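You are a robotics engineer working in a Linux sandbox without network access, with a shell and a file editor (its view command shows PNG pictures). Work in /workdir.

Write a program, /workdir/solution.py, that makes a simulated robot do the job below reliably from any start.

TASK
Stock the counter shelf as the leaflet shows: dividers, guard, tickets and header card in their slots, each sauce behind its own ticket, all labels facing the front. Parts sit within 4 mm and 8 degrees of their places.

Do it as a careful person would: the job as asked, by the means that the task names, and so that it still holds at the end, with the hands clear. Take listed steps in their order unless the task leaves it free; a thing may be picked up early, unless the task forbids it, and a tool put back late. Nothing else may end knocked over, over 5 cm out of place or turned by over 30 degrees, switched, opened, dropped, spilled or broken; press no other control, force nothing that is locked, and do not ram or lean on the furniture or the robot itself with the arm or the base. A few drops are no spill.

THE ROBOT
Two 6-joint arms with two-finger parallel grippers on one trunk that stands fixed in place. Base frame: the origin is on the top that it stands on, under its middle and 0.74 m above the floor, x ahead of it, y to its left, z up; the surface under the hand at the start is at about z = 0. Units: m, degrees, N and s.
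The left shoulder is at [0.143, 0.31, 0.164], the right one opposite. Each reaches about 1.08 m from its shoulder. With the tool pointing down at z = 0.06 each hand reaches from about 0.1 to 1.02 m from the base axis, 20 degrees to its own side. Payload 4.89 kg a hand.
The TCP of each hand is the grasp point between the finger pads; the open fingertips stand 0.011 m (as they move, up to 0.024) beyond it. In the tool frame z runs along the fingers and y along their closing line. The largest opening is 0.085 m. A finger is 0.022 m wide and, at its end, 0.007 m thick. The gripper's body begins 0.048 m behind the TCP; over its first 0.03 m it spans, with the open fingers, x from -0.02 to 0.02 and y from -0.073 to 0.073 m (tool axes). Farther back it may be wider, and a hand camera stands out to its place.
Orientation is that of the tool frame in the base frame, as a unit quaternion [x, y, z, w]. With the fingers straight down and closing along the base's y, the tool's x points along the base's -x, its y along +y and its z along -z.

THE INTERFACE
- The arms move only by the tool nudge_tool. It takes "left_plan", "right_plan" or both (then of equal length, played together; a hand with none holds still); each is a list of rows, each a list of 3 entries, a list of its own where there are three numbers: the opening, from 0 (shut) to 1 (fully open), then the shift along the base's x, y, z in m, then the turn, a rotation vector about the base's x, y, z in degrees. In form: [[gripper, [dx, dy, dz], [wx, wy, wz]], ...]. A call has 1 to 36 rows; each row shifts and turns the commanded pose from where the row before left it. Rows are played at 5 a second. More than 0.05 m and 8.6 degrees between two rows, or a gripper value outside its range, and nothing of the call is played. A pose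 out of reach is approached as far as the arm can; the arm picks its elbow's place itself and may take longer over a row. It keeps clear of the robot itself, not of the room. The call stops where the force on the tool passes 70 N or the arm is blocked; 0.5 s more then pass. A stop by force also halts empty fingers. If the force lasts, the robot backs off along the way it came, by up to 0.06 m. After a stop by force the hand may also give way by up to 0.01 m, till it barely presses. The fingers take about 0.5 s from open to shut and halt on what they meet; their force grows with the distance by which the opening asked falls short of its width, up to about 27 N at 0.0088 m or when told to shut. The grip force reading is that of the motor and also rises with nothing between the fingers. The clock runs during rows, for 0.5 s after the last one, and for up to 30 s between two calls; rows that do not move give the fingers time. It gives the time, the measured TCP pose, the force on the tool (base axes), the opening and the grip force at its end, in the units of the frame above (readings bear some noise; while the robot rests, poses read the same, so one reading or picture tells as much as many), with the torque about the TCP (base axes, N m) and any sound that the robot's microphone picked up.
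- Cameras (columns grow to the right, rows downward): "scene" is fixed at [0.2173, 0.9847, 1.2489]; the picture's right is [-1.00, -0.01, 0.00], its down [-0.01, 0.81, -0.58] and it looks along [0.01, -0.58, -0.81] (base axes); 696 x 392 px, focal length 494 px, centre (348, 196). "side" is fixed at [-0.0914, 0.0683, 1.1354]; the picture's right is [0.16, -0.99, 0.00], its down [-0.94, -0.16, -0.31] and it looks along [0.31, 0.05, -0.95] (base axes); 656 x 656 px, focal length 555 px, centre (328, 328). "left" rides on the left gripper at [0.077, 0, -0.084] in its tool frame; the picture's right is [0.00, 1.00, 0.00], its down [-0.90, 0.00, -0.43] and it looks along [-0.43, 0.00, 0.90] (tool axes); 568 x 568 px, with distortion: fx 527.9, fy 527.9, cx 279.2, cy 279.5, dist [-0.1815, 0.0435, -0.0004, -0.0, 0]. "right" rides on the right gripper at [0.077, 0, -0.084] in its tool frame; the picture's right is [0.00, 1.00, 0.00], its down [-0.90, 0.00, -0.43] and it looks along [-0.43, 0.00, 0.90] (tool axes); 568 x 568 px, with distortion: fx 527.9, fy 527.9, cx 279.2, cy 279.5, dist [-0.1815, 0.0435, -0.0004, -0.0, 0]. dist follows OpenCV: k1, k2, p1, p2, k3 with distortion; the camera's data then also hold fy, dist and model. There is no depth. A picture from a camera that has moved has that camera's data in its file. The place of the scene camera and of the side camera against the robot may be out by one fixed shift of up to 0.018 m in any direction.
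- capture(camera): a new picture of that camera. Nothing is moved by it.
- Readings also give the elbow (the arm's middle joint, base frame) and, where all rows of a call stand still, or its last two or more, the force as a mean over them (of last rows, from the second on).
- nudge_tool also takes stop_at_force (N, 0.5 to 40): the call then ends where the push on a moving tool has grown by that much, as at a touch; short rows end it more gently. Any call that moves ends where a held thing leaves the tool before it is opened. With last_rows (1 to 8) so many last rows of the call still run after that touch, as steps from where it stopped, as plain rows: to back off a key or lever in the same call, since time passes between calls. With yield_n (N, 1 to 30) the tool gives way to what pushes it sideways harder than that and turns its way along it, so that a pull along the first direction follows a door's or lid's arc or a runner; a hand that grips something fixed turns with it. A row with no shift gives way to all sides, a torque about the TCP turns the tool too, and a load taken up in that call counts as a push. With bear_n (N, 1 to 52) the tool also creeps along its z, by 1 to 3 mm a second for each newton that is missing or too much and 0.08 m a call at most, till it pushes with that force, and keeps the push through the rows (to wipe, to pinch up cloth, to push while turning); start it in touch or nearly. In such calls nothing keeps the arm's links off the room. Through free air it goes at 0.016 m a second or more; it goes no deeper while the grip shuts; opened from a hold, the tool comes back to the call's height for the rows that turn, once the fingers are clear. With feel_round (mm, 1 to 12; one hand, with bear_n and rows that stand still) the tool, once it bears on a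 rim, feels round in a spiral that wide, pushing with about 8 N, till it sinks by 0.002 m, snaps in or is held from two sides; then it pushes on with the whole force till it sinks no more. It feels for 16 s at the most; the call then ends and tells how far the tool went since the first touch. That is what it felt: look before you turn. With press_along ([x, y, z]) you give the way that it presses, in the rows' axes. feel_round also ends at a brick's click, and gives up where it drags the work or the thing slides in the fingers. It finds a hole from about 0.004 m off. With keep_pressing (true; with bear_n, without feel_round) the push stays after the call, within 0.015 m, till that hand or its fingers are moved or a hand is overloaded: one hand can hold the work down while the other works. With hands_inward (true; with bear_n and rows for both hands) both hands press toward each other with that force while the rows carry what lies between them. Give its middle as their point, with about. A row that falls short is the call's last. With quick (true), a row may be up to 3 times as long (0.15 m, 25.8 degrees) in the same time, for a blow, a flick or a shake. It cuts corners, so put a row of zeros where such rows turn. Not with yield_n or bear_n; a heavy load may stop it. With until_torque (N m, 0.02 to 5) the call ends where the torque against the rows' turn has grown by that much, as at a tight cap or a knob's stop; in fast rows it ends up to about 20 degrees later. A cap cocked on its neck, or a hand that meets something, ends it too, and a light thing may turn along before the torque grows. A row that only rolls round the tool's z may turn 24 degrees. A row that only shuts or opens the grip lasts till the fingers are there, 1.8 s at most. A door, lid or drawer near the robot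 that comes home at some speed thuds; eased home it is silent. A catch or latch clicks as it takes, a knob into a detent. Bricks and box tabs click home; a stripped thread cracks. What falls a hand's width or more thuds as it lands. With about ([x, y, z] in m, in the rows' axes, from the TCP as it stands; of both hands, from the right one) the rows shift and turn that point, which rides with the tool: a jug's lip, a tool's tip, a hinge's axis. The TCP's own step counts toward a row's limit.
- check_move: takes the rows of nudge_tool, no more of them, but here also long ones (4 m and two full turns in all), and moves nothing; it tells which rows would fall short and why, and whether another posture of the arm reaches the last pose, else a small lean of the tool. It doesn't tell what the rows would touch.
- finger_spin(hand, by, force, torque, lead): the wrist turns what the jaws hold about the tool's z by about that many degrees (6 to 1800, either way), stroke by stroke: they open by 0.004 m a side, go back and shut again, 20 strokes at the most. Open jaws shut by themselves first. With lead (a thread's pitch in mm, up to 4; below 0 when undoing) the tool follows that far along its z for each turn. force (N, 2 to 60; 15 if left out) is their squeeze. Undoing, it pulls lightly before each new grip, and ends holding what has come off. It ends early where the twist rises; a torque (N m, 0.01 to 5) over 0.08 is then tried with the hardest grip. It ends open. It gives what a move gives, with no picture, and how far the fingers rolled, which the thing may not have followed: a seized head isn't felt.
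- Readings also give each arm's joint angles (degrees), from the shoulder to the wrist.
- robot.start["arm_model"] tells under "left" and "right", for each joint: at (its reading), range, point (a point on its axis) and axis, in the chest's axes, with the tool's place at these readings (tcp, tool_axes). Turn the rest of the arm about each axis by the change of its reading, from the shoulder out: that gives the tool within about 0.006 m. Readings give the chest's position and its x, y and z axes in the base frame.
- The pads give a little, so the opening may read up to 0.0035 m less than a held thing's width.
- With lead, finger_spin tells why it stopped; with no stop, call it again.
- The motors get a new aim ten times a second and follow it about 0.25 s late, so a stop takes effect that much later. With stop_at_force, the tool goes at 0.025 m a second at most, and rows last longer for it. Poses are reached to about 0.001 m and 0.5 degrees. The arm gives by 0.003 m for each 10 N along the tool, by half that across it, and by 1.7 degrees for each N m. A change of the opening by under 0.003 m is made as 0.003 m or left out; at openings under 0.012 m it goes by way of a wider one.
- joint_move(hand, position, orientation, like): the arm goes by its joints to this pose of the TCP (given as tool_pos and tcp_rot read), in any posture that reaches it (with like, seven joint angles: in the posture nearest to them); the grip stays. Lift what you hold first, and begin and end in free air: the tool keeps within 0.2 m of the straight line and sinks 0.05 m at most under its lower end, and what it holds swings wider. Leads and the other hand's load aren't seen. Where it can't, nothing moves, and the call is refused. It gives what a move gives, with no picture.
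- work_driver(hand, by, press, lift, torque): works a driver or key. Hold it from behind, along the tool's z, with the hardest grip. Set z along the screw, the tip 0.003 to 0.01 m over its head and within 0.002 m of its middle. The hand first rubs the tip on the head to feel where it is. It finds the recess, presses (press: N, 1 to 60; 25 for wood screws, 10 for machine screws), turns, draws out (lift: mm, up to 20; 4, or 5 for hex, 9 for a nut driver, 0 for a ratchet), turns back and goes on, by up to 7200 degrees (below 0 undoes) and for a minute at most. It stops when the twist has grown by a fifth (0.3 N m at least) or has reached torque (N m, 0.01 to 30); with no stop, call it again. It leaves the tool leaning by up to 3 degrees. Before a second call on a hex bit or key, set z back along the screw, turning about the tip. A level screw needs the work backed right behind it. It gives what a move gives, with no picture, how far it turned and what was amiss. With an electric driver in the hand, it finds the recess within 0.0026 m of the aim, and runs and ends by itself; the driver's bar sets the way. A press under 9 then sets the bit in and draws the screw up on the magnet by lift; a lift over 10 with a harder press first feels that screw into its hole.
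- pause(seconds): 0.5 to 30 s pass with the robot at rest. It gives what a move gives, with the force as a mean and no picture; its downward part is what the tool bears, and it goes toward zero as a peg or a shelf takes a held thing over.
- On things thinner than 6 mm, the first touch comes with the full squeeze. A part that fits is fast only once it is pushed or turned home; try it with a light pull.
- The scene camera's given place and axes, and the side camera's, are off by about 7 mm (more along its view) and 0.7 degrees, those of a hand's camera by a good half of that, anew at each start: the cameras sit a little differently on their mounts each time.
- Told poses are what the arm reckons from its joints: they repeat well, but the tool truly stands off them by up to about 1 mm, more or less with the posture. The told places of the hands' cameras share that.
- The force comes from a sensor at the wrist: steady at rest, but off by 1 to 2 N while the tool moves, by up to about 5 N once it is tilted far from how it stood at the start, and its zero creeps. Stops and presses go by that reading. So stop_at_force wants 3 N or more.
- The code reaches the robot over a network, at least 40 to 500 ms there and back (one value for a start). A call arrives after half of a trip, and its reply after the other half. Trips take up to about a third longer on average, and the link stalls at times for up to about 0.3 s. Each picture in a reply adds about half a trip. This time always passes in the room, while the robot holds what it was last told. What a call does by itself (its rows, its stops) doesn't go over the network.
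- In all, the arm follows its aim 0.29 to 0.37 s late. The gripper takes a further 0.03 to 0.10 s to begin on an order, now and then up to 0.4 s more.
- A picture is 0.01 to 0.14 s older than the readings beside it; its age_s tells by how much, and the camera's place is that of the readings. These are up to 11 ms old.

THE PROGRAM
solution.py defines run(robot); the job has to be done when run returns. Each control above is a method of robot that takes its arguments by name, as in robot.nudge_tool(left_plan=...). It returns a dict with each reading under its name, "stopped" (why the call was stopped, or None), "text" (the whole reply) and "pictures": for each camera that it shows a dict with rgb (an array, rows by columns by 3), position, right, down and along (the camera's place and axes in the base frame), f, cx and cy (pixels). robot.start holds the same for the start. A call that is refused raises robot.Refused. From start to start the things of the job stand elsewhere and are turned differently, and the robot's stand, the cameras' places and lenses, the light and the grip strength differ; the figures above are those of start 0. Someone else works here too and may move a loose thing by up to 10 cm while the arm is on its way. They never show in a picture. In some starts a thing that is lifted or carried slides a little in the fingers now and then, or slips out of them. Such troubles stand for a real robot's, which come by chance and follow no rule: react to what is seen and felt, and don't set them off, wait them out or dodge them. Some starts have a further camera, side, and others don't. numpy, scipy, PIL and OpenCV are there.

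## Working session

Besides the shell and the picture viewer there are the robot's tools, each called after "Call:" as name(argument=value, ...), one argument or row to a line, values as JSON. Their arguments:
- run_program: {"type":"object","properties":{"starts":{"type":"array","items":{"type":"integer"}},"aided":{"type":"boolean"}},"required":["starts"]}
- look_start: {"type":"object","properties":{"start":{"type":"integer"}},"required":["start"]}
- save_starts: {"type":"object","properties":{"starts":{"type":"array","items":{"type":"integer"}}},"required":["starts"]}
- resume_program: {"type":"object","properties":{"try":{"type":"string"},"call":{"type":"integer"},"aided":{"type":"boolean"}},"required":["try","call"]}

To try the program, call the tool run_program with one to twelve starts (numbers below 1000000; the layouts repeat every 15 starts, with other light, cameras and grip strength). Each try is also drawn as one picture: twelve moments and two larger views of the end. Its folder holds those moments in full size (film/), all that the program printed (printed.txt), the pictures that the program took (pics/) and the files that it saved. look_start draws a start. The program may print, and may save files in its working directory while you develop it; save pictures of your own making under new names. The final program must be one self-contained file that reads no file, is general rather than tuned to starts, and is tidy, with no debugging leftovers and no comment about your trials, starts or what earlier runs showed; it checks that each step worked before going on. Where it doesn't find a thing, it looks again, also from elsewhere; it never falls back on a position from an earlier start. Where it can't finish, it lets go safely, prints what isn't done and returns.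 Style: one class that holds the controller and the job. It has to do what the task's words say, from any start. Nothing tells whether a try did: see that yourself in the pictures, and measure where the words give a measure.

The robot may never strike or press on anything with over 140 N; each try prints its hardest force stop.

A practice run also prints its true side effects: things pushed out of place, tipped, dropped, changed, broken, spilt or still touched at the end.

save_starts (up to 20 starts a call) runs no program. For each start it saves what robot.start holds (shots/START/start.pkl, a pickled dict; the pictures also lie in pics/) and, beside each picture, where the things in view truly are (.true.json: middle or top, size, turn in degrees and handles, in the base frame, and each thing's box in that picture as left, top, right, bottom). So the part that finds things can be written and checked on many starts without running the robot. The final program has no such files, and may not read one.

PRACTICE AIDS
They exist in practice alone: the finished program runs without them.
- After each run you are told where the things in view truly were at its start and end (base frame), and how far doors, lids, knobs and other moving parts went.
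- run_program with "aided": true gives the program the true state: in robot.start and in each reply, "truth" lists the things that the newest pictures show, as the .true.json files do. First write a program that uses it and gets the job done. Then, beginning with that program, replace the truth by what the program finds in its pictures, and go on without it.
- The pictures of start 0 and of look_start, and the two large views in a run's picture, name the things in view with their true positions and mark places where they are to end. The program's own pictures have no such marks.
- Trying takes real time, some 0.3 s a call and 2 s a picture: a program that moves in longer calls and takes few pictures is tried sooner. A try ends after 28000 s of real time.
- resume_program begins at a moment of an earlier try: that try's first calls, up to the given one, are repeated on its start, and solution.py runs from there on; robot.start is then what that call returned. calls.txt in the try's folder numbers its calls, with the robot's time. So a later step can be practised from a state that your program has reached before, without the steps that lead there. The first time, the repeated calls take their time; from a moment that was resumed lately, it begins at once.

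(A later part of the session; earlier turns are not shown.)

```bash
cd /workdir; cat src/30_things* src/40_vision*
```

```text
# ---------------------------------------------------------------- the things of the job
# Every thing has its origin in the middle of its foot. Plates, jars and the leaflet show their
# front toward their own -y; the shelf's x runs from its front to its back.

LANES = (114.0, 38.0, -38.0, -114.0)
SHELF = np.array(
    [box(-71.2, 66.3, -152, 152, 0, 50), box(-77.6, -71.2, -152, 152, 0, 60), box(66.3, 78.2, -156, 156, 0, 150.3),
     box(-107.2, -77.6, -156, 156, 0, 8), box(-101.3, -97.3, -156, 156, 8, 28),
     box(66.3, 70.4, -105.6, 105.6, 150.3, 166), box(74.3, 78.2, -105.6, 105.6, 150.3, 166)]
    + [box(x, x + 7.5, max(y - 36, -152) if y > -100 else -152, y + 36 if y < 100 else 152, 50, 60)
       for x in (-66.6, 58.7) for y in LANES]
    + [box(-107.2, -101.3, max(y - 8.6, -156), min(y + 8.6, 156), 8, 28) for y in (-152, -76, 0, 76, 152)]
    + [part for s in (-1, 1) for part in (box(-77.6, 66.3, s * 152, s * 156, 0, 100.3),
                                          box(70.4, 74.3, s * 101.4, s * 105.6, 150.3, 166),
                                          box(-11, 11, s * 156, s * 178, 0, 3))])
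HOLDERS = ([('divider', 45, y, 0, 40) for y in (99, 147, 195)] + [('guard', 0, 0, 0, 100), ('header', 0, 45, 0, 68)]
           + [('ticket', x, y, -90, 21) for y in (105, 183) for x in (-135, -73.5)])
RACK = np.array(
    [box(-153, 153, -22, 217, 0, 8)]
    + [box(x + s * 1.5, x + s * 5.5, y - half, y + half, 8, 18) if yaw else
       box(x - half, x + half, y + s * 2, y + s * 6, 8, 18) for _, x, y, yaw, half in HOLDERS for s in (-1, 1)])
TRAY = np.array([box(-122, 122, -122, 122, 0, 4)]
                + [part for s in (-1, 1) for part in (box(-122, 122, s * 119, s * 122, 4, 30),
                                                      box(s * 119, s * 122, -119, 119, 4, 30))])
LEAFLET = np.array([box(-210, 210, 0, 3, 3, 300)])
LEAFLET_LEAN = turn(x=-30)
LEAFLET_DRAWINGS = [[(81, 99), (187, 99), (187, 35), (81, 35), (81, 99)],
                    [(-61, 34), (41, 19), (60, 38), (61, 92)], [(-41, 107), (-24, 127), (42, 116)],
                    [(-194, 176), (-92, 160), (-73, 184), (-74, 233), (-175, 247)]]
LEAFLET_LANES = [[(x, 0, z) for z in (62, 82)] for x in (95, 121.3, 147.7, 174)]
# Round the shelf, the arms keep out of the room behind the counter and off the tops beside it.
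BEYOND = np.array([box(405, 2000, -2000, 2000, 0, 2000), box(-2000, 2000, 600, 2000, 0, 290),
                   box(-2000, 2000, -600, -2000, 0, 290)])
FIXTURES = {'shelf': SHELF, 'rack': RACK, 'tray': TRAY, 'leaflet': LEAFLET}
# What each is sought by: its parts, the turns to try, and the share of its edges that must match.
SOUGHT = {'shelf': ([('shelf', np.eye(4))], np.arange(-20, 21, 2), 0.6),
          'rack': ([('rack', np.eye(4))] + [(kind, stand(x, y, yaw, 8)) for kind, x, y, yaw, _ in HOLDERS],
                   np.arange(-44, 45, 2), 0.38),
          'tray': ([('tray', np.eye(4))], np.arange(-44, 45, 2), 0.33),
          'leaflet': ([('leaflet', LEAFLET_LEAN)], np.arange(-120, -59, 2), 0.52)}

# Length, thickness, height and radius of the upper corners.
PLATES = {'divider': (131, 3, 48, 7), 'guard': (302, 3, 27, 7), 'header': (200, 3, 75, 0.1), 'ticket': (56, 1.6, 40, 0.1)}
# Outline as (height, radius) from the foot up, and the heights of the rings that show as edges.
SQUAT = [(0, 22), (4, 25.7), (54, 25.7), (61, 22.5), (64, 22.5), (64.1, 25), (79, 25), (80, 24)]
JARS = {'peanut': (SQUAT, (7, 48, 64.2, 79)), 'sesame': (SQUAT, (7, 48, 64.2, 79)),
        'hot pot': ([(0, 22), (4, 25.3), (69, 25.3), (76, 22), (80, 22), (80.1, 24.7), (95, 24.7), (96, 23.7)],
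                    (7, 65, 80.2, 95)),
        'oyster': ([(0, 21.7), (23, 21.7), (25, 20.5), (50, 26.7), (100, 26.7), (107, 24.5), (116, 20), (118, 17.5)],
                   (10, 18, 100, 116.5))}
SAUCES = tuple(JARS)
# Labels as patches, one over the other: from and to which angle off the front, foot, top, lightness.
LABELS = {'peanut': [(0, 360, 7, 48, 75), (119, 241, 10, 45, 195), (123, 176, 12, 43, 165), (189, 230, 27, 40, 110),
                     (-25, 25, 41, 46, 105), (-38, 38, 28, 40, 135), (-44, 44, 22, 25, 115), (-60, 60, 7, 17, 115)],
          'sesame': [(0, 360, 7, 48, 105), (119, 241, 10, 45, 195), (123, 176, 21, 43, 165), (189, 230, 27, 40, 110),
                     (-40, 40, 28, 40, 155), (-46, 46, 21, 25, 135), (-14, 14, 9, 16, 175),
                     (52, 67, 7, 48, 88), (-67, -52, 7, 48, 88)],
          'hot pot': [(0, 360, 7, 65, 200), (123, 177, 15, 57, 165), (191, 233, 35, 54, 115), (-24, 24, 56, 61, 165),
                      (-40, 40, 40, 49, 130), (-45, 45, 28, 32, 160), (-60, 60, 7, 18, 70), (-19, 19, 11, 20, 125)],
          'oyster': [(0, 360, 49, 99, 195), (-118, 118, 49, 60, 65), (123, 176, 55, 93, 165), (189, 227, 73, 90, 115),
                     (-24, 24, 91, 96, 160), (-29, 29, 76, 88, 110), (-45, 45, 67, 71, 155), (-18, 18, 53, 62, 170)]}

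# How far below its top the fingertips reach on a plate, or the pads bear on a jar.
GRIP_DEPTH = {'divider': 26, 'guard': 13.5, 'header': 32, 'ticket': 12, 'peanut': 8, 'sesame': 8, 'hot pot': 8, 'oyster': 20}
GRIP_OFFSETS = {'divider': (0, -15, 15, -30, 30), 'guard': (0, -20, 20, -38, 38), 'header': (0, -25, 25, -50, 50),
                'ticket': (0, -8, 8, -16, 16)}
# How far above its place a thing is held for the last look, clear of every rim.
HOVER = {'divider': 24, 'guard': 62, 'header': 28, 'ticket': 34, **dict.fromkeys(SAUCES, 60)}
# Places in the shelf's frame.
DIVIDER_PLACES = [stand(0, y, 0, 50) for y in (76, 0, -76)]
GUARD_PLACE = stand(-68.9, 0, -90, 50)
HEADER_PLACE = stand(72.35, 0, -90, 150.3)
TICKET_PLACES = [stand(-102.7, y, -90, 8) for y in LANES]
JAR_PLACES = [[stand(x, y, -90, 50) for x in (29, -29)] for y in LANES]


def crease_samples(boxes):
    """Points and directions along those edges of a set of boxes that are real creases."""
    points, ways = [], []
    for (low, high), axis, a, b in product(boxes, range(3), (0, 1), (0, 1)):
        count = int(np.clip((high - low)[axis] / 6, 2, 30))
        share = np.roll(np.c_[(np.arange(count) + 0.5) / count, np.full(count, a), np.full(count, b)], axis, 1)
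        points.append(low + share * (high - low))
        ways.append(np.tile(np.eye(3)[axis], (count, 1)))
    points, ways = np.concatenate(points), np.concatenate(ways)
    filled = 0
    for a, b in product((-0.3, 0.3), repeat=2):
        probe = points + a * np.roll(ways, 1, 1) + b * np.roll(ways, 2, 1)
        filled = filled + ((box_distance(probe, boxes) < 0) | (probe[:, 2] < 0))
    crease = filled % 2 == 1
    points, first = np.unique(points[crease].round(2), axis=0, return_index=True)
    return points, ways[crease][first]


def stroke_samples(strokes):
    """Points and directions along lines drawn on the plane y = 0."""
    points, ways = [], []
    for stroke in strokes:
        corners = np.insert(np.array(stroke, float), 1, 0, 1)
        for a, b in zip(corners, corners[1:]):
            inner = np.linspace(a, b, int(np.linalg.norm(b - a) / 4) + 3)[1:-1]
            points.append(inner)
            ways.append(np.tile(unit(b - a), (len(inner), 1)))
    return np.concatenate(points), np.concatenate(ways)


@lru_cache(maxsize=None)
def fixture_samples(kind):
    if kind == 'leaflet':
        return stroke_samples(LEAFLET_DRAWINGS + [[(-210, 3), (210, 3), (210, 300), (-210, 300), (-210, 3)]])
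    return crease_samples(FIXTURES[kind])


@lru_cache(maxsize=None)
def plate_rim(kind):
    """Points round a plate's middle plane, and the outward directions there."""
    length, _, height, radius = PLATES[kind]
    corners = [(length / 2 - radius, height - radius, radius), (radius - length / 2, height - radius, radius),
               (0.1 - length / 2, 0.1, 0.1), (length / 2 - 0.1, 0.1, 0.1)]
    rim = []
    for quarter, (x, z, r) in enumerate(corners):
        for angle in np.radians(90 * quarter + np.linspace(0, 90, 7)):
            out = np.array([np.cos(angle), 0, np.sin(angle)])
            rim.append(np.r_[np.array([x, 0, z]) + r * out, out, r > 1])
        x, z, r = corners[(quarter + 1) % 4]
        start, end = rim[-1][:3], np.array([x, 0, z]) + r * out
        count = int(np.clip(np.linalg.norm(end - start) / 2.5, 10, 24))
        rim += [np.r_[point, out, 1] for point in np.linspace(start, end, count + 2)[1:-1]]
    rim = np.array(rim)
    return rim[:, :3], rim[:, 3:6], rim[:, 6] > 0


def plate_samples(kind, eye):
    half = PLATES[kind][1] / 2
    rim, out, smooth = plate_rim(kind)
    along = np.cross([0, 1, 0], out)
    facing = dot(eye - rim, out) > 0
    points, ways = [], []
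    for side in (-half, half):
        shown = smooth & (facing | (eye[1] * np.sign(side) > half))
        points.append(rim[shown] + [0, side, 0])
        ways.append(along[shown])
    for end in rim[facing != np.roll(facing, 1)]:
        points.append(end + np.outer([-0.4, -0.2, 0, 0.2, 0.4], [0, half, 0]))
        ways.append(np.tile([0.0, 1.0, 0.0], (5, 1)))
    return np.concatenate(points), np.concatenate(ways)


def jar_samples(kind, eye):
    outline, rings = JARS[kind]
    heights, radii = np.transpose(outline)
    angle = np.radians(np.arange(0, 360, 7.5))
    out = np.c_[np.cos(angle), np.sin(angle), 0 * angle]
    points, ways = [], []
    for height in rings:
        ring = np.interp(height, heights, radii) * out + height * UP
        facing = dot(unit(eye - ring), out) > 0.1
        top = height == rings[-1] and eye[2] > height
        points.append(ring[facing | top])
        ways.append(np.cross(UP, out)[facing | top])
    for (z0, r0), (z1, r1) in zip(outline, outline[1:]):
        slope = (r1 - r0) / (z1 - z0)
        for z in np.arange(z0 + 2, z1 - 1, 3.0):
            radius = r0 + slope * (z - z0)
            cosine = (radius + slope * (eye[2] - z)) / max(np.hypot(*eye[:2]), 1e-6)
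            if abs(cosine) < 0.9:
                angle = np.arctan2(eye[1], eye[0]) + np.array([-1, 1]) * np.arccos(cosine)
                side = np.c_[np.cos(angle), np.sin(angle), 0 * angle]
                points.append(radius * side + z * UP)
                ways.append(unit(slope * side + UP))
    return np.concatenate(points), np.concatenate(ways)


def edge_samples(kind, eye):
    """Points and directions of a thing's edges, as far as they face an eye given in its own frame."""
    if kind in PLATES:
        return plate_samples(kind, eye)
    if kind in JARS:
        return jar_samples(kind, eye)
    points, ways = fixture_samples(kind)
    shown = ~hides(kind, points, eye)
    return points[shown], ways[shown]


def size_of(kind):
    """Length, thickness and height of a plate or jar."""
    if kind in PLATES:
        return np.array(PLATES[kind][:3], float)
    height, radius = np.max(JARS[kind][0], axis=0)
    return np.array([2 * radius, 2 * radius, height])


def boxes_of(kind):
    if kind in FIXTURES:
        return FIXTURES[kind]
    length, thickness, height = size_of(kind)
    return box(-length / 2, length / 2, -thickness / 2, thickness / 2, 0, height)[None]


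@lru_cache(maxsize=None)
def bounds_of(kind):
    """Middle and radius of a ball round a thing."""
    low, high = boxes_of(kind).min((0, 1)), boxes_of(kind).max((0, 1))
    return (low + high) / 2, np.linalg.norm(high - low) / 2


def hides(kind, points, eye, grow=-0.2):
    """Which of the points the thing hides from the eye; all in the thing's frame."""
    way = eye - points
    way = np.where(np.abs(way) < 1e-9, 1e-9, way)
    boxes = boxes_of(kind)
    enter, leave = 0.0, 1.0
    for k in range(3):
        a, b = ((boxes[:, end, k, None] + more - points[:, k]) / way[:, k] for end, more in ((0, -grow), (1, grow)))
        enter, leave = np.maximum(enter, np.minimum(a, b)), np.minimum(leave, np.maximum(a, b))
    if kind in JARS:
        flat, level = points[:, :2], way[:, :2]
        nearest = flat + np.clip(-dot(flat, level) / dot(level, level), enter[0], leave[0])[:, None] * level
        return (leave > enter)[0] & (dot(nearest, nearest) < (boxes[0, 1, 0] + grow) ** 2)
    return (leave > enter).any(0)


def distance_to(thing, points):
    """Signed distance of points in the base frame from a thing."""
    local = apply(invert(thing.pose), points)
    if thing.kind in JARS:
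        local = np.stack([np.hypot(local[..., 0], local[..., 1]), 0 * local[..., 0], local[..., 2]], -1)
    return box_distance(local, boxes_of(thing.kind))


@lru_cache(maxsize=None)
def thing_spheres(kind):
    """Spheres that fill a jar, or that line a plate's rim."""
    length, thickness, height = size_of(kind)
    if kind in JARS:
        foot = [(21 * np.cos(a), 21 * np.sin(a), 4, 4) for a in np.arange(10) * np.pi / 5]
        return np.array(foot + [(0, 0, z, length / 2) for z in np.linspace(length / 2, height - length / 2, 4)])
    rim = [(x, 0, z) for x in np.linspace(-length / 2, length / 2, int(length / 14) + 1) for z in (0, height)]
    rim += [(x, 0, z) for x in (-length / 2, length / 2) for z in np.linspace(0, height, 5)[1:-1]]
    return np.c_[rim, np.full(len(rim), thickness / 2)]


def grasps_of(kind):
    """Tool poses in a thing's frame that hold it well, and how much each is to be avoided."""
    length, width, height = size_of(kind)
    grasps, costs = [], []
    if kind in PLATES:
        for offset, tilt, flip in product(GRIP_OFFSETS[kind], range(-45, 46, 9), (0, 180)):
            tip = height - GRIP_DEPTH[kind] + 11 * abs(np.sin(np.radians(tilt)))
            grasps.append(shift(offset, 0, tip) @ turn(y=tilt) @ turn(z=flip) @ DOWN @ shift(z=-tip_depth(width)))
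            costs.append(abs(tilt) / 5 + 25 * abs(offset) / length)
    else:
        for yaw, tilt in product(range(0, 360, 10), (-30, -20, -10, 0, 10, 20, 30, 45)):
            middle = shift(z=height - GRIP_DEPTH[kind])
            grasps.append(middle @ turn(z=yaw) @ turn(y=tilt) @ DOWN @ shift(z=11 - tip_depth(width)))
            costs.append(abs(tilt) / 5)
    return np.array(grasps), np.array(costs)


def squared(grasp):
    """A grasp as it is once the pads have closed: the thing upright between them and in their middle."""
    across = unit(grasp[:3, 1] * [abs(grasp[0, 1]) > 0.05, 1, 0])
    along = unit(grasp[:3, 2] - dot(grasp[:3, 2], across) * across)
    square = np.eye(4)
    square[:3] = np.c_[np.cross(across, along), across, along, grasp[:3, 3] - dot(grasp[:3, 3], across) * across]
    return square


def opening_for(kind):
    """The opening with which the fingers go round a thing."""
    return 14 if kind in PLATES else round(size_of(kind)[1]) + 12


def new_thing(kind, pose):
    return SimpleNamespace(kind=kind, pose=pose, name=kind, place=None, done=False)
# ---------------------------------------------------------------- finding things in pictures

PLAN_STEP = 2.5
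PLAN_X = np.arange(-100, 750, PLAN_STEP)
PLAN_Y = np.arange(-850, 850, PLAN_STEP)
PROFILE_STEP = 0.5


def eye_of(view):
    return view.camera @ twist(view.mount)


def to_pixels(view, local):
    """Pixels of points in the camera's frame; points that it can't see land far outside."""
    flat = local[..., :2] / np.maximum(local[..., 2:], 1.0)
    square = np.minimum(dot(flat, flat), 1.3)[..., None]
    pixels = flat * (1 + view.lens[0] * square + view.lens[1] * square ** 2) * view.focal + view.centre
    return np.clip(np.where(local[..., 2:] > 1, pixels, -1e4), -1e4, 1e4)


def project(view, points):
    return to_pixels(view, apply(invert(eye_of(view)), points))


def pick(image, pixels, mode=cv2.INTER_LINEAR):
    """The image's values at pixels (..., 2); zero outside."""
    flat = pixels.reshape(-1, 2).astype(np.float32)
    padded = np.pad(flat, ((0, -len(flat) % 512 + 512), (0, 0))).reshape(-1, 512, 2)
    values = cv2.remap(image, padded, None, mode).reshape(-1, *image.shape[2:])
    return values[:len(flat)].reshape(pixels.shape[:-1] + image.shape[2:])


def open_pixels(view, spheres):
    """Mask of the pixels that the robot, given as spheres in the base frame, leaves open."""
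    mask = np.zeros(view.rgb.shape[:2], np.uint8)
    mask[3:-3, 3:-3] = 1
    local = apply(invert(eye_of(view)), spheres[:, :3])
    rim = np.stack([np.cos(np.arange(14) * np.pi / 7), np.sin(np.arange(14) * np.pi / 7)], -1)
    for centre, radius in zip(local, spheres[:, 3]):
        if centre[2] > 1.2 * radius + 10:
            across = unit(np.cross(centre, [0.0, 1.0, 0.0]))
            outline = centre + radius * rim @ np.array([across, unit(np.cross(centre, across))])
            cv2.fillConvexPoly(mask, to_pixels(view, outline).astype(np.int32), 0)
    return mask


def covering(view, things):
    """Mask of the pixels that things cover."""
    mask = np.zeros(view.rgb.shape[:2], np.uint8)
    for thing in things:
        for low, high in boxes_of(thing.kind):
            pixels = project(view, apply(thing.pose, list(product(*zip(low, high)))))
            if np.abs(pixels).max() < 5000:
                cv2.fillConvexPoly(mask, cv2.convexHull(pixels.astype(np.int32)), 1)
    return mask


def without(views, things):
    """The views with these things blanked out."""
    return [SimpleNamespace(**{**vars(view), 'open': view.open & (1 - covering(view, things))}) for view in views]


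def in_sight(view, points, others, grow=-0.2):
    """Which points of the base frame the view shows, with other things in the way."""
    shown = pick(view.open, project(view, points), cv2.INTER_NEAREST) > 0
    eye = eye_of(view)[:3, 3]
    for other in others:
        back = invert(other.pose)
        shown[shown] = ~hides(other.kind, apply(back, points[shown]), apply(back, eye), grow)
    return shown


def edge_evidence(view, thing, others, reach, pivot):
    """Edge strength across each visible edge sample of a thing, and how the samples move in
    the picture with a twist of the thing about its pivot and with one of the camera."""
    seen = invert(eye_of(view)) @ thing.pose
    points, ways = edge_samples(thing.kind, invert(seen)[:3, 3])
    shown = in_sight(view, apply(thing.pose, points), [o for o in others if o is not thing])
    points, ways = points[shown], ways[shown] @ seen[:3, :3].T
    local = apply(seen, points)
    pixels = to_pixels(view, local)
    slopes = np.stack([(to_pixels(view, local + 0.01 * axis) - pixels) / 0.01 for axis in np.eye(3)], -1)
    along = unit(np.einsum('nij,nj->ni', slopes, ways))
    across = along[:, ::-1] * [-1, 1]
    pull = np.einsum('ni,nij->nj', across, slopes)
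    own = pull @ seen[:3, :3]
    offsets = np.arange(-reach - 2, reach + 2.01, PROFILE_STEP)
    track = pixels[:, None] + offsets[:, None] * across[:, None]
    colour = sum(pick(view.smooth, track + s * along[:, None]) for s in (-1.2, 0, 1.2)) / 3
    change = np.linalg.norm(colour[:, 2:] - colour[:, :-2], axis=2) * pick(view.open, track[:, 1:-1], cv2.INTER_NEAREST)
    level = cv2.blur(colour.mean(2)[:, 1:-1], (21, 1)) + 25 if len(points) else change
    return SimpleNamespace(
        view=view, thing=thing, offsets=offsets[1:-1], change=change, strength=change / (change + 0.09 * level),
        by_thing=np.c_[own, np.radians(np.cross(points - pivot, own))],
        by_mount=-np.c_[pull, np.radians(np.cross(local, pull))])


def vote(evidence, spread):
    """The twist, of about this spread, that lays most edge samples on edges."""
    moves = np.concatenate([e.by_thing for e in evidence])
    strength = np.concatenate([e.strength for e in evidence]).astype(np.float32)
    if len(moves) < 5:
        return np.zeros(6)
    few = np.arange(0, len(moves), len(moves) // 700 + 1)
    moves, strength = moves[few], strength[few]
    random = np.random.default_rng(0)
    trials = random.normal(size=(2500, 6))
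    for blur, scatter in ((3.0, 0.25), (2.0, 0.12), (1.2, 0.05), (0.8, 0.02), (0.6, 0.0)):
        ridge = cv2.GaussianBlur(strength, (0, 1), blur / PROFILE_STEP) - 0.7 * cv2.GaussianBlur(strength, (0, 1), 12)
        index = np.rint(((trials * spread) @ moves.T - evidence[0].offsets[0]) / PROFILE_STEP).astype(int)
        inside = (index >= 0) & (index < strength.shape[1])
        score = (ridge[np.arange(len(moves)), index * inside] * inside).mean(1) - 0.001 * dot(trials, trials)
        best = trials[np.argsort(-score)[:60]]
        trials = np.r_[best, np.repeat(best, 15, 0) + scatter * random.normal(size=(900, 6))]
    return best[0] * spread


def nearest_edges(evidence, expected, width):
    """Offset and weight of the likeliest edge for each sample."""
    change = evidence.change
    left, middle, right = change[:, :-2], change[:, 1:-1], change[:, 2:]
    peak = (middle >= left) & (middle > right)
    offsets = evidence.offsets[1:-1] + PROFILE_STEP * peak * (right - left) / np.maximum(4 * middle - 2 * (left + right), 1e-6)
    strength = evidence.strength[:, 1:-1] * peak
    best = (strength * np.exp(-0.5 * ((offsets - expected[:, None]) / width) ** 2)).argmax(1)
    rows = np.arange(len(best))
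    return offsets[rows, best], np.clip(2.5 * strength[rows, best] - 0.4, 0, 1)


def fit(views, things, others, spread, reach=0, pivot=(0, 0, 0), calibrate=False):
    """Move things until their edges lie on those of the views. Each may twist by about spread
    round its pivot, and is first sought within reach pixels; calibrate frees the cameras' mounts.
    Gives, for each thing, the number of edge samples in sight and the share of them that match."""
    spread, pivot = np.maximum(np.array(spread, float), 1e-4), np.array(pivot, float)
    mounts = list({id(v.mount): v.mount for v in views}.values()) if calibrate else []
    starts = [thing.pose @ shift(*pivot) for thing in things]
    sigma = np.concatenate([spread] * len(things) + [[3, 3, 3, 0.4, 0.4, 0.4]] * len(mounts))
    for width in ([0] if reach else []) + [2.0, 1.3, 1.0] + [1.0] * 2 * calibrate:
        blocks, result = [], []
        for k, thing in enumerate(things):
            evidence = [edge_evidence(v, thing, others, reach if width == 0 else 5, pivot) for v in views]
            guess = vote(evidence, spread) if width == 0 and not calibrate else np.zeros(6)
            count = matched = 0
            for e in evidence:
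                if width == 0 and calibrate:
                    guess = vote([e], np.hypot(spread, [3, 3, 3, 0.2, 0.2, 0.4]))
                offsets, weight = nearest_edges(e, e.by_thing @ guess, width or 1.5)
                rows = np.zeros((len(offsets), len(sigma)))
                rows[:, 6 * k:6 * k + 6] = e.by_thing
                for m, mount in enumerate(mounts, len(things)):
                    rows[:, 6 * m:6 * m + 6] = e.by_mount * (e.view.mount is mount)
                blocks.append((rows, offsets, weight, offsets - e.by_thing @ guess))
                count, matched = count + len(offsets), matched + (weight * (np.abs(offsets) < 1.2)).sum()
            result.append((count, matched / max(count, 1)))
        rows, offsets, weight, error = (np.concatenate(part) for part in zip(*blocks))
        state = np.concatenate([untwist(invert(s) @ t.pose @ shift(*pivot)) for s, t in zip(starts, things)] + mounts)
        for _ in range(8):
            trust = 0.5 * weight / (1 + (error / (0.5 * (width or 3))) ** 2) ** 2
            step = np.linalg.solve(rows.T @ (rows * trust[:, None]) + np.diag(sigma ** -2),
                                   rows.T @ (trust * offsets) - state / sigma ** 2)
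            error = offsets - rows @ step
        for k, thing in enumerate(things):
            thing.pose = thing.pose @ shift(*pivot) @ twist(step[6 * k:6 * k + 6]) @ shift(*-pivot)
        for m, mount in enumerate(mounts, len(things)):
            mount += step[6 * m:6 * m + 6]
    return result


def finger_offset(view, tool):
    """How far to the side of the tool's middle the shut fingers seem to stand."""
    y, z = np.meshgrid(np.arange(-15, 15.01, 0.1), np.arange(-6, 21))
    strip = np.log(pick(view.smooth, project(view, apply(tool, np.stack([11 + 0 * y, y, z], -1)))).mean(2) + 10)
    slopes = np.tanh(np.diff(strip, axis=1) / 0.04) * np.exp(-0.5 * (y[:, 1:] / 6) ** 2)
    return 0.05 * np.argmin(sum(np.convolve(row, row) for row in slopes)) - 14.95


def plan_layer(views, height):
    """Mean colour and edge direction (as a doubled angle) that the views give for a level plane."""
    x, y = np.meshgrid(PLAN_X, PLAN_Y, indexing='ij')
    points = np.stack([x, y, np.full_like(x, height)], -1)
    total = np.zeros(x.shape + (6,), np.float32)
    for view in views:
        pixels = project(view, points).astype(np.float32)
        away = eye_of(view)[:3, 3] - points
        shown = cv2.erode(cv2.remap(view.open, pixels, None, cv2.INTER_NEAREST), np.ones((5, 5), np.uint8))
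        weight = shown * (away[..., 2] ** 2 / dot(away, away)) ** 2
        colour = np.log(cv2.remap(view.smooth, pixels, None, cv2.INTER_LINEAR) / view.white + 0.05)
        dx, dy = cv2.Sobel(colour, -1, 0, 1) / 8, cv2.Sobel(colour, -1, 1, 0) / 8
        scale = dot(dx, dx) + dot(dy, dy) + 0.012
        total += np.dstack([colour, (dot(dy, dy) - dot(dx, dx)) / scale, -2 * dot(dx, dy) / scale,
                            np.ones_like(x)]) * weight[..., None]
    return total[..., :3] / (total[..., 5:] + 1e-6), total[..., 3:5] / (total[..., 5:] + 0.1)


def level_edges(parts):
    """The nearly level edges that show from above, of (kind, pose) parts, grouped by height."""
    eye = np.array([0, 0, 3000.0])
    samples = []
    for kind, pose in parts:
        points, ways = edge_samples(kind, apply(invert(pose), eye))
        points, ways = apply(pose, points), ways @ pose[:3, :3].T
        samples.append(np.c_[points, np.arctan2(ways[:, 1], ways[:, 0])][np.abs(ways[:, 2]) < 0.55])
    samples = np.concatenate(samples)
    level = np.rint(samples[:, 2] / 14)
    return [samples[level == k] for k in np.unique(level) if (level == k).sum() > 0.03 * len(samples)]


def plan_scores(views, parts, yaws):
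    """For each yaw, how well the level edges of the parts fit at each point of the plan."""
    groups = level_edges(parts)
    every = sum(map(len, groups)) // 220 + 1
    pad = 130
    scores = np.zeros((len(yaws), len(PLAN_X), len(PLAN_Y)), np.float32)
    for group in groups:
        field = cv2.GaussianBlur(plan_layer(views, np.median(group[:, 2]))[1], (0, 0), 0.7)
        field = np.pad(np.moveaxis(field, 2, 0), ((0, 0), (pad, pad), (pad, pad)))
        for score, yaw in zip(scores, yaws):
            cells = np.rint(apply(turn(z=yaw), group[::every, :3]) / PLAN_STEP).astype(int) + pad
            for (i, j, _), angle in zip(cells, 2 * (group[::every, 3] + np.radians(yaw))):
                for channel, weight in zip(field, (np.cos(angle), np.sin(angle))):
                    cv2.scaleAdd(channel[i:i + len(PLAN_X), j:j + len(PLAN_Y)], float(weight), score, score)
    return scores / sum(len(group[::every]) for group in groups)


def plan_peaks(scores, yaws, count, apart):
    """The best few (score, pose) of a plan, at least so far apart."""
    best, peaks = scores.max(0), []
    for _ in range(count):
        i, j = np.unravel_index(best.argmax(), best.shape)
        peaks.append((float(best[i, j]), stand(PLAN_X[i], PLAN_Y[j], yaws[scores[:, i, j].argmax()])))
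        cv2.circle(best, (int(j), int(i)), int(apart / PLAN_STEP), -1.0, -1)
    return peaks


def sauce_likeness(kind, colour):
    """How well colours (logarithms, against white) suit the top of a sauce, from 0 to 1."""
    red, blue, light = colour[..., 0] - colour[..., 1], colour[..., 2] - colour[..., 1], colour.mean(-1)
    limits = {'peanut': [(light + 0.65) / 0.25, (0.2 - np.abs(red)) / 0.08],
              'sesame': [(-red - 0.1) / 0.15],
              'hot pot': [(red - 0.2) / 0.15, (red + 1.3 * blue) / 0.2, (light + 1.9) / 0.3],
              'oyster': [(-1.0 - light) / 0.3, (red + 0.15) / 0.1]}[kind]
    return np.clip(np.min(limits, axis=0), 0, 1)


def jar_peaks(views, kind, count):
    """The likeliest (score, pose) for the top of an upright jar of a kind, were it on the table."""
    height, radius = (101, 26) if kind == 'oyster' else (size_of(kind)[2], 25)
    colour, field = plan_layer(views, height + 3)
    x, y = np.mgrid[-14:15, -14:15] * PLAN_STEP
    ring = np.exp(-0.5 * ((np.hypot(x, y) - radius) / 2.5) ** 2)
    disc = 1.0 * (np.hypot(x, y) < radius - 6)
    angle = 2 * np.arctan2(y, x) + np.pi
    edge = sum(cv2.filter2D(field[..., k], -1, ring * wave(angle) / ring.sum()) for k, wave in enumerate((np.cos, np.sin)))
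    inside = cv2.filter2D(sauce_likeness(kind, colour), -1, disc / disc.sum())
    return plan_peaks((edge * inside ** 2)[None], [0.0], count, 45)
```

```bash
cd /workdir; cat src/45_labels* src/60_class* src/62_plan* src/63_move*
```

```text
# ---------------------------------------------------------------- reading labels

TURNS = np.arange(0, 360, 2.0)


def ring_blur(sigma):
    weights = np.exp(-0.5 * (wrap(TURNS[:, None] - TURNS) / sigma) ** 2)
    return (weights / weights.sum(0)).astype(np.float32)


@lru_cache(maxsize=None)
def label_sketch(kind):
    """Heights on a label, and its lightness (logarithm) by turn of the jar, height and angle."""
    heights = np.arange(LABELS[kind][0][2] + 2, LABELS[kind][0][3] - 1.5, 1.5)
    sketch = np.zeros((len(heights), len(TURNS)), np.float32)
    for begin, end, foot, top, lightness in LABELS[kind]:
        sketch[np.ix_((heights > foot) & (heights < top), (TURNS - begin) % 360 <= end - begin)] = lightness
    sketch = np.log(cv2.GaussianBlur(sketch @ ring_blur(2.5), (1, 0), 0.01, sigmaY=1.0) + 20)
    return heights, np.array([np.roll(sketch, k, 1) for k in range(len(TURNS))])


def label_scores(view, jar, others):
    """How much speaks, in a view, for each further turn of a jar about its axis."""
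    heights, sketches = label_sketch(jar.kind)
    out = np.c_[np.sin(np.radians(TURNS)), -np.cos(np.radians(TURNS)), 0 * TURNS]
    points = apply(jar.pose, size_of(jar.kind)[0] / 2 * out + heights[:, None, None] * UP)
    way = apply(invert(jar.pose), eye_of(view)[:3, 3]) - apply(invert(jar.pose), points)
    weight = np.clip(4 * (dot(unit(way), out) - 0.12), 0, 1) * np.clip(3 * dot(unit(way[..., :2]), out[:, :2]) - 0.6, 0, 1)
    weight[weight > 0] *= in_sight(view, points[weight > 0], [o for o in others if o is not jar], 1.0)
    weight = (weight * np.minimum(350 / np.linalg.norm(way, axis=-1), 1.3) ** 2).astype(np.float32)

    def mean(values, sigma):
        return (values * weight) @ ring_blur(sigma) / (weight @ ring_blur(sigma) + 1e-6)

    seen = np.log(mean(200 * pick(view.smooth, project(view, points)) @ np.float32([0.3, 0.59, 0.11]) / view.white, 2.5) + 12)
    seen, drawn = np.clip(seen - mean(seen, 22), -0.7, 0.7), 0.8 * (sketches - mean(sketches, 22))
    return (weight * (2 * seen - drawn) * drawn).sum((1, 2))


def best_turn(scores):
    """The turn that most speaks for, and its lead over any turn well apart from it."""
    best = scores.argmax()
    left, middle, right = scores[np.arange(best - 1, best + 2) % len(scores)]
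    angle = TURNS[best] + (right - left) / max(2 * middle - left - right, 1e-6)
    return wrap(angle), middle - scores[np.abs(wrap(TURNS - angle)) > 25].max()
# ---------------------------------------------------------------- the controller and the job

SEATED, TIGHT, ROOMY = -3.0, 1.5, 22.0


def require(holds, trouble):
    if not holds:
        raise RuntimeError(trouble)


class Stocker:
    def __init__(self, robot):
        self.robot = robot
        self.reply = robot.start
        self.aim = {hand: self.tool(hand) for hand in HANDS}
        self.grip = dict.fromkeys(HANDS, FULL_OPENING)
        self.mount = {hand: np.zeros(6) for hand in HANDS}
        self.load = dict.fromkeys(HANDS)
        self.things = []
        self.fixture = {}

    @property
    def shelf(self):
        return self.fixture.get('shelf')

    # ---- readings

    def tool(self, hand):
        pose = shift(*1000 * np.array(self.reply[hand + '_tool_pos']))
        pose[:3, :3] = Rotation.from_quat(self.reply[hand + '_tcp_rot']).as_matrix()
        return pose

    def joints(self, hand):
        return np.delete(self.reply[hand + '_joint angles'], 2)

    def opening(self, hand):
        return 1000 * self.reply[hand + '_opening']

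    def force(self, hand):
        return np.array(self.reply[hand + '_contact_force'])
    # ---- planning

    def room(self, hand, joints, opening, load=None, skip=(), idle=None, high=False):
        """The least room, in mm, that an arm has in each of some postures (n, 6). load is a thing
        and its grasp, skip are things to ignore, idle is the other arm's posture; with high, it
        counts as little room to be lower than the tallest loose thing."""
        room = (TIGHT + 4 * np.minimum(joints - JOINT_LOW, JOINT_HIGH - joints)).min(1)
        valid = room > 0
        room[~valid] = -100
        if not valid.any():
            return room
        joints, other = joints[valid], OTHER[hand]
        idle = self.joints(other) if idle is None else idle
        tool, held = hand_spheres(round(opening)), np.zeros((0, 4))
        if load:
            held, skip = carry(invert(load[1]), thing_spheres(load[0].kind)), (*skip, load[0])
        spheres = np.concatenate([arm_spheres(hand, joints), carry(skeleton(hand, joints)[3], np.r_[tool, held])], 1)
        centres, radii = spheres[..., :3], spheres[..., 3]
        gaps = np.minimum(centres[..., 2] - radii, 160)
        if high:
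            gaps = np.minimum(gaps, np.maximum(gaps - 115, 3 + gaps / 40))
        if self.shelf:
            gaps = np.minimum(gaps, box_distance(apply(invert(self.shelf.pose), centres), BEYOND) - radii)
        gaps = np.minimum(gaps, 40)
        gaps[:, :13] = 40
        for thing in self.things:
            if not any(thing is skipped for skipped in skip):
                middle, extent = bounds_of(thing.kind)
                off = centres - apply(thing.pose, middle)
                near = dot(off, off) < (extent + radii + gaps) ** 2
                near[:, :3] = False
                gaps[near] = np.minimum(gaps[near], distance_to(thing, centres[near]) - radii[near])
        gaps[:, 3] *= 8
        gaps[:, 4:33] -= 3
        hanging = skeleton(other, idle)[3]
        fixed = arm_capsules(other, idle) + [(hanging[:3, 3], apply(hanging, [20, 0, -90]), 75)]
        fixed = MAST + fixed[:3] + [(a, b, radius + 12) for a, b, radius in fixed[3:]]
        own = [(a[:, None], b[:, None], radius) for a, b, radius in arm_capsules(hand, joints)]
        for first, (a, b, radius) in [(4, c) for c in fixed] + [(21, c) for c in own[:4]] + [(30, own[4])]:
            apart = segment_distance(centres[:, first:], np.array(a, float), np.array(b, float)) - radius
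            apart[:, 33 + len(tool) - first:] += 18 if radius == FOOT else -6
            gaps[:, first:] = np.minimum(gaps[:, first:], 2 * (apart - radii[:, first:]) - 4)
        room[valid] = np.minimum(room[valid], gaps.min(1))
        return room

    def way_up(self, hand, pose, **setting):
        """Postures straight up from a pose, as far as it takes to have room."""
        joints = joints_for(hand, np.array([shift(z=z) @ pose for z in range(0, 260, 12)]))
        room = self.room(hand, joints, high=True, **setting)
        bare = self.room(hand, joints, **{**setting, 'load': None, 'skip': setting['load'][:1]}) if setting['load'] else room
        blocked = (bare < min(bare[0], TIGHT) - 1) | (room < min(room[0], SEATED))
        count = np.argmax(np.r_[False, blocked[1:], True])
        return joints[:np.argmax(np.minimum(room[:count], ROOMY) - 0.02 * np.arange(count)) + 1]

    def route(self, hand, start, goal, **setting):
        """Postures from one pose to another: straight up, across with room, straight down; or None."""
        up, down = self.way_up(hand, start, **setting), self.way_up(hand, goal, **setting)[::-1]
        across = self.crossing(hand, up[-1], down[0], **setting)
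        return None if across is None else np.concatenate([up, across, down[1:]])

    def detours(self, hand, a, b, **setting):
        """Lists of corner postures from one posture to another: ever higher ones, then ones to the side."""
        for share in (0, 0.12, 0.25, 0.5, 1):
            yield a, raised(a, share), raised(b, share), b
        for share in (0.5, 1):
            top = raised(raised(a, share), share)
            yield a, top, np.r_[b[0], top[1:]], raised(b, share), b
        random = np.random.default_rng(0)
        aside = random.normal(size=(150, 6)) * [35, 15, 25, 20, 15, 30]
        aside[:, 3] += aside[:, 1] + aside[:, 2]
        aside[:, 3:5] *= [[1, 0]] if setting['load'] else 1
        corners = a + random.uniform(size=(150, 1)) * (b - a) + aside
        corners = corners[self.room(hand, corners, high=True, **setting) > ROOMY]
        for corner in sorted(corners, key=lambda c: np.abs(c - a)[:3].max() + np.abs(c - b)[:3].max())[:24]:
            yield a, corner, b

    def crossing(self, hand, a, b, **setting):
        """Postures from one to another, by the first detour with room or else the least cramped; or None."""
        ends = self.room(hand, np.array([a, b]), high=True, **setting)
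        if ends[1] < 0 or (ends[0] < 0 and setting['load']):
            return None
        best, least = None, 14.0
        for corners in self.detours(hand, a, b, **setting):
            joints = np.concatenate([joint_line(*pair) for pair in zip(corners, corners[1:])])
            room = self.room(hand, joints, high=True, **setting)
            gone = np.cumsum(np.abs(np.diff(np.r_[[a], joints], axis=0))[:, :3].max(1))
            wanted = np.minimum(np.minimum(ends[0] + gone, ends[1] + gone[-1] - gone) - 1, ROOMY - 4)
            if room.min() > min(ends[0] - 1, TIGHT) and (wanted - room).max() < least:
                best, least = joints, (wanted - room).max() - 2
            if least < 0:
                break
        return best

    def parking(self, hand):
        """The upright posture that is turned as far out of the way as the things round the foot allow."""
        swing = joint_line(np.r_[self.joints(hand)[0], PARKED[1:]], PARKED)
        housing = arm_spheres(hand, swing)[:, 3]
        gaps = np.min([distance_to(thing, housing[:, :3]) - housing[:, 3] for thing in self.things], 0)
        free = np.argmax(np.r_[gaps < min(gaps[0], 1), True])
        return swing[max(free - 1 - 4 * (free < len(swing)), 0)]

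    def fitting_grasps(self, hand, thing, pose, grasps, idle):
        """The room that a hand has with each grasp of a thing at a pose, and just above it."""
        setting = dict(opening=opening_for(thing.kind), skip=(thing,), idle=idle)
        room = self.room(hand, joints_for(hand, pose @ grasps), **setting)
        fits = room > TIGHT
        above = self.room(hand, joints_for(hand, shift(z=50) @ pose @ grasps[fits]), **setting)
        room[fits] = np.minimum(room[fits], above)
        return room

    def plan_carry(self, thing, start, goal, hands=HANDS):
        """The best hand and grasp to take a thing from one pose to another, or None."""
        grasps, costs = grasps_of(thing.kind)
        options = []
        for hand in hands:
            idle = self.parking(OTHER[hand])
            room = self.fitting_grasps(hand, thing, goal, grasps, idle)
            fits = room > TIGHT
            room[fits] = np.minimum(room[fits], self.fitting_grasps(hand, thing, start, grasps[fits], idle))
            away = np.linalg.norm((start[:3, 3] - SHOULDER[hand])[:2]) / 200
            options += [(costs[k] + away + 30 / room[k], hand, grasps[k], idle) for k in np.flatnonzero(room > TIGHT)]
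        tried = dict.fromkeys(HANDS, 0)
        for cost, hand, grasp, idle in sorted(options, key=lambda option: option[0]):
            tried[hand] += 1
            if tried[hand] > 8:
                continue
            setting = dict(opening=opening_for(thing.kind), idle=idle)
            way = self.route(hand, start @ grasp, goal @ grasp, load=(thing, grasp), **setting)
            if way is not None and self.room(hand, way, load=(thing, grasp), **setting).min() > SEATED \
                    and self.route(hand, self.tool(hand), start @ grasp, load=None, skip=(thing,), **setting) is not None:
                return SimpleNamespace(hand=hand, grasp=grasp, goal=goal, cost=cost)
        return None
    # ---- moving

    def play(self, hand, poses, rest=2, **options):
        """Lead a hand through poses, one a row. Tells whether it came through without a stop."""
        rows = []
        for pose in [*poses] + [poses[-1]] * rest:
            move, spin = step_between(self.aim[hand], pose)
            rows.append([self.grip[hand] / FULL_OPENING, (move / 1000).round(7).tolist(), spin.round(5).tolist()])
            self.aim[hand] = pose
        for first in range(0, len(rows), 36):
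            self.reply = self.robot.nudge_tool(**{hand + '_plan': rows[first:first + 36]}, **options)
            if self.load[hand]:
                self.load[hand][0].pose = self.tool(hand) @ invert(self.load[hand][1])
            if self.reply['stopped'] or 'out of reach' in self.reply['text']:
                self.aim[hand] = self.tool(hand)
                return False
        return True

    def arrived(self, hand):
        move, spin = step_between(self.tool(hand), self.aim[hand])
        if np.linalg.norm(move) < 4 and np.linalg.norm(spin) < 2:
            return True
        self.aim[hand] = self.tool(hand)
        return False

    def follow(self, hand, joints):
        return joints is not None and self.play(hand, paced(hand, joints)) and self.arrived(hand)

    def posture(self, hand):
        joints = joints_for(hand, self.aim[hand])
        return joints if np.isfinite(joints).all() else self.joints(hand)

    def setting(self, hand):
        return dict(opening=max(self.grip[hand], self.opening(hand)), load=self.load[hand])

    def travel(self, hand, pose):
        return self.follow(hand, self.route(hand, self.aim[hand], pose, **self.setting(hand)))

    def creep(self, hand, pose, force=5, step=5.0):
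        """Go straight to a pose, but stop at a touch. Tells whether the way was free."""
        return self.play(hand, line(self.aim[hand], pose, step, 2), stop_at_force=force)

    def set_grip(self, hand, opening):
        if self.grip[hand] != opening:
            self.grip[hand] = opening
            self.play(hand, [self.aim[hand]], rest=4)

    def park(self, hand):
        goal = self.parking(hand)
        if np.abs(self.joints(hand) - goal).max() < 3:
            return True
        up = self.way_up(hand, self.aim[hand], **self.setting(hand))
        across = self.crossing(hand, up[-1], goal, **self.setting(hand))
        return across is not None and self.follow(hand, np.r_[up, across])
```

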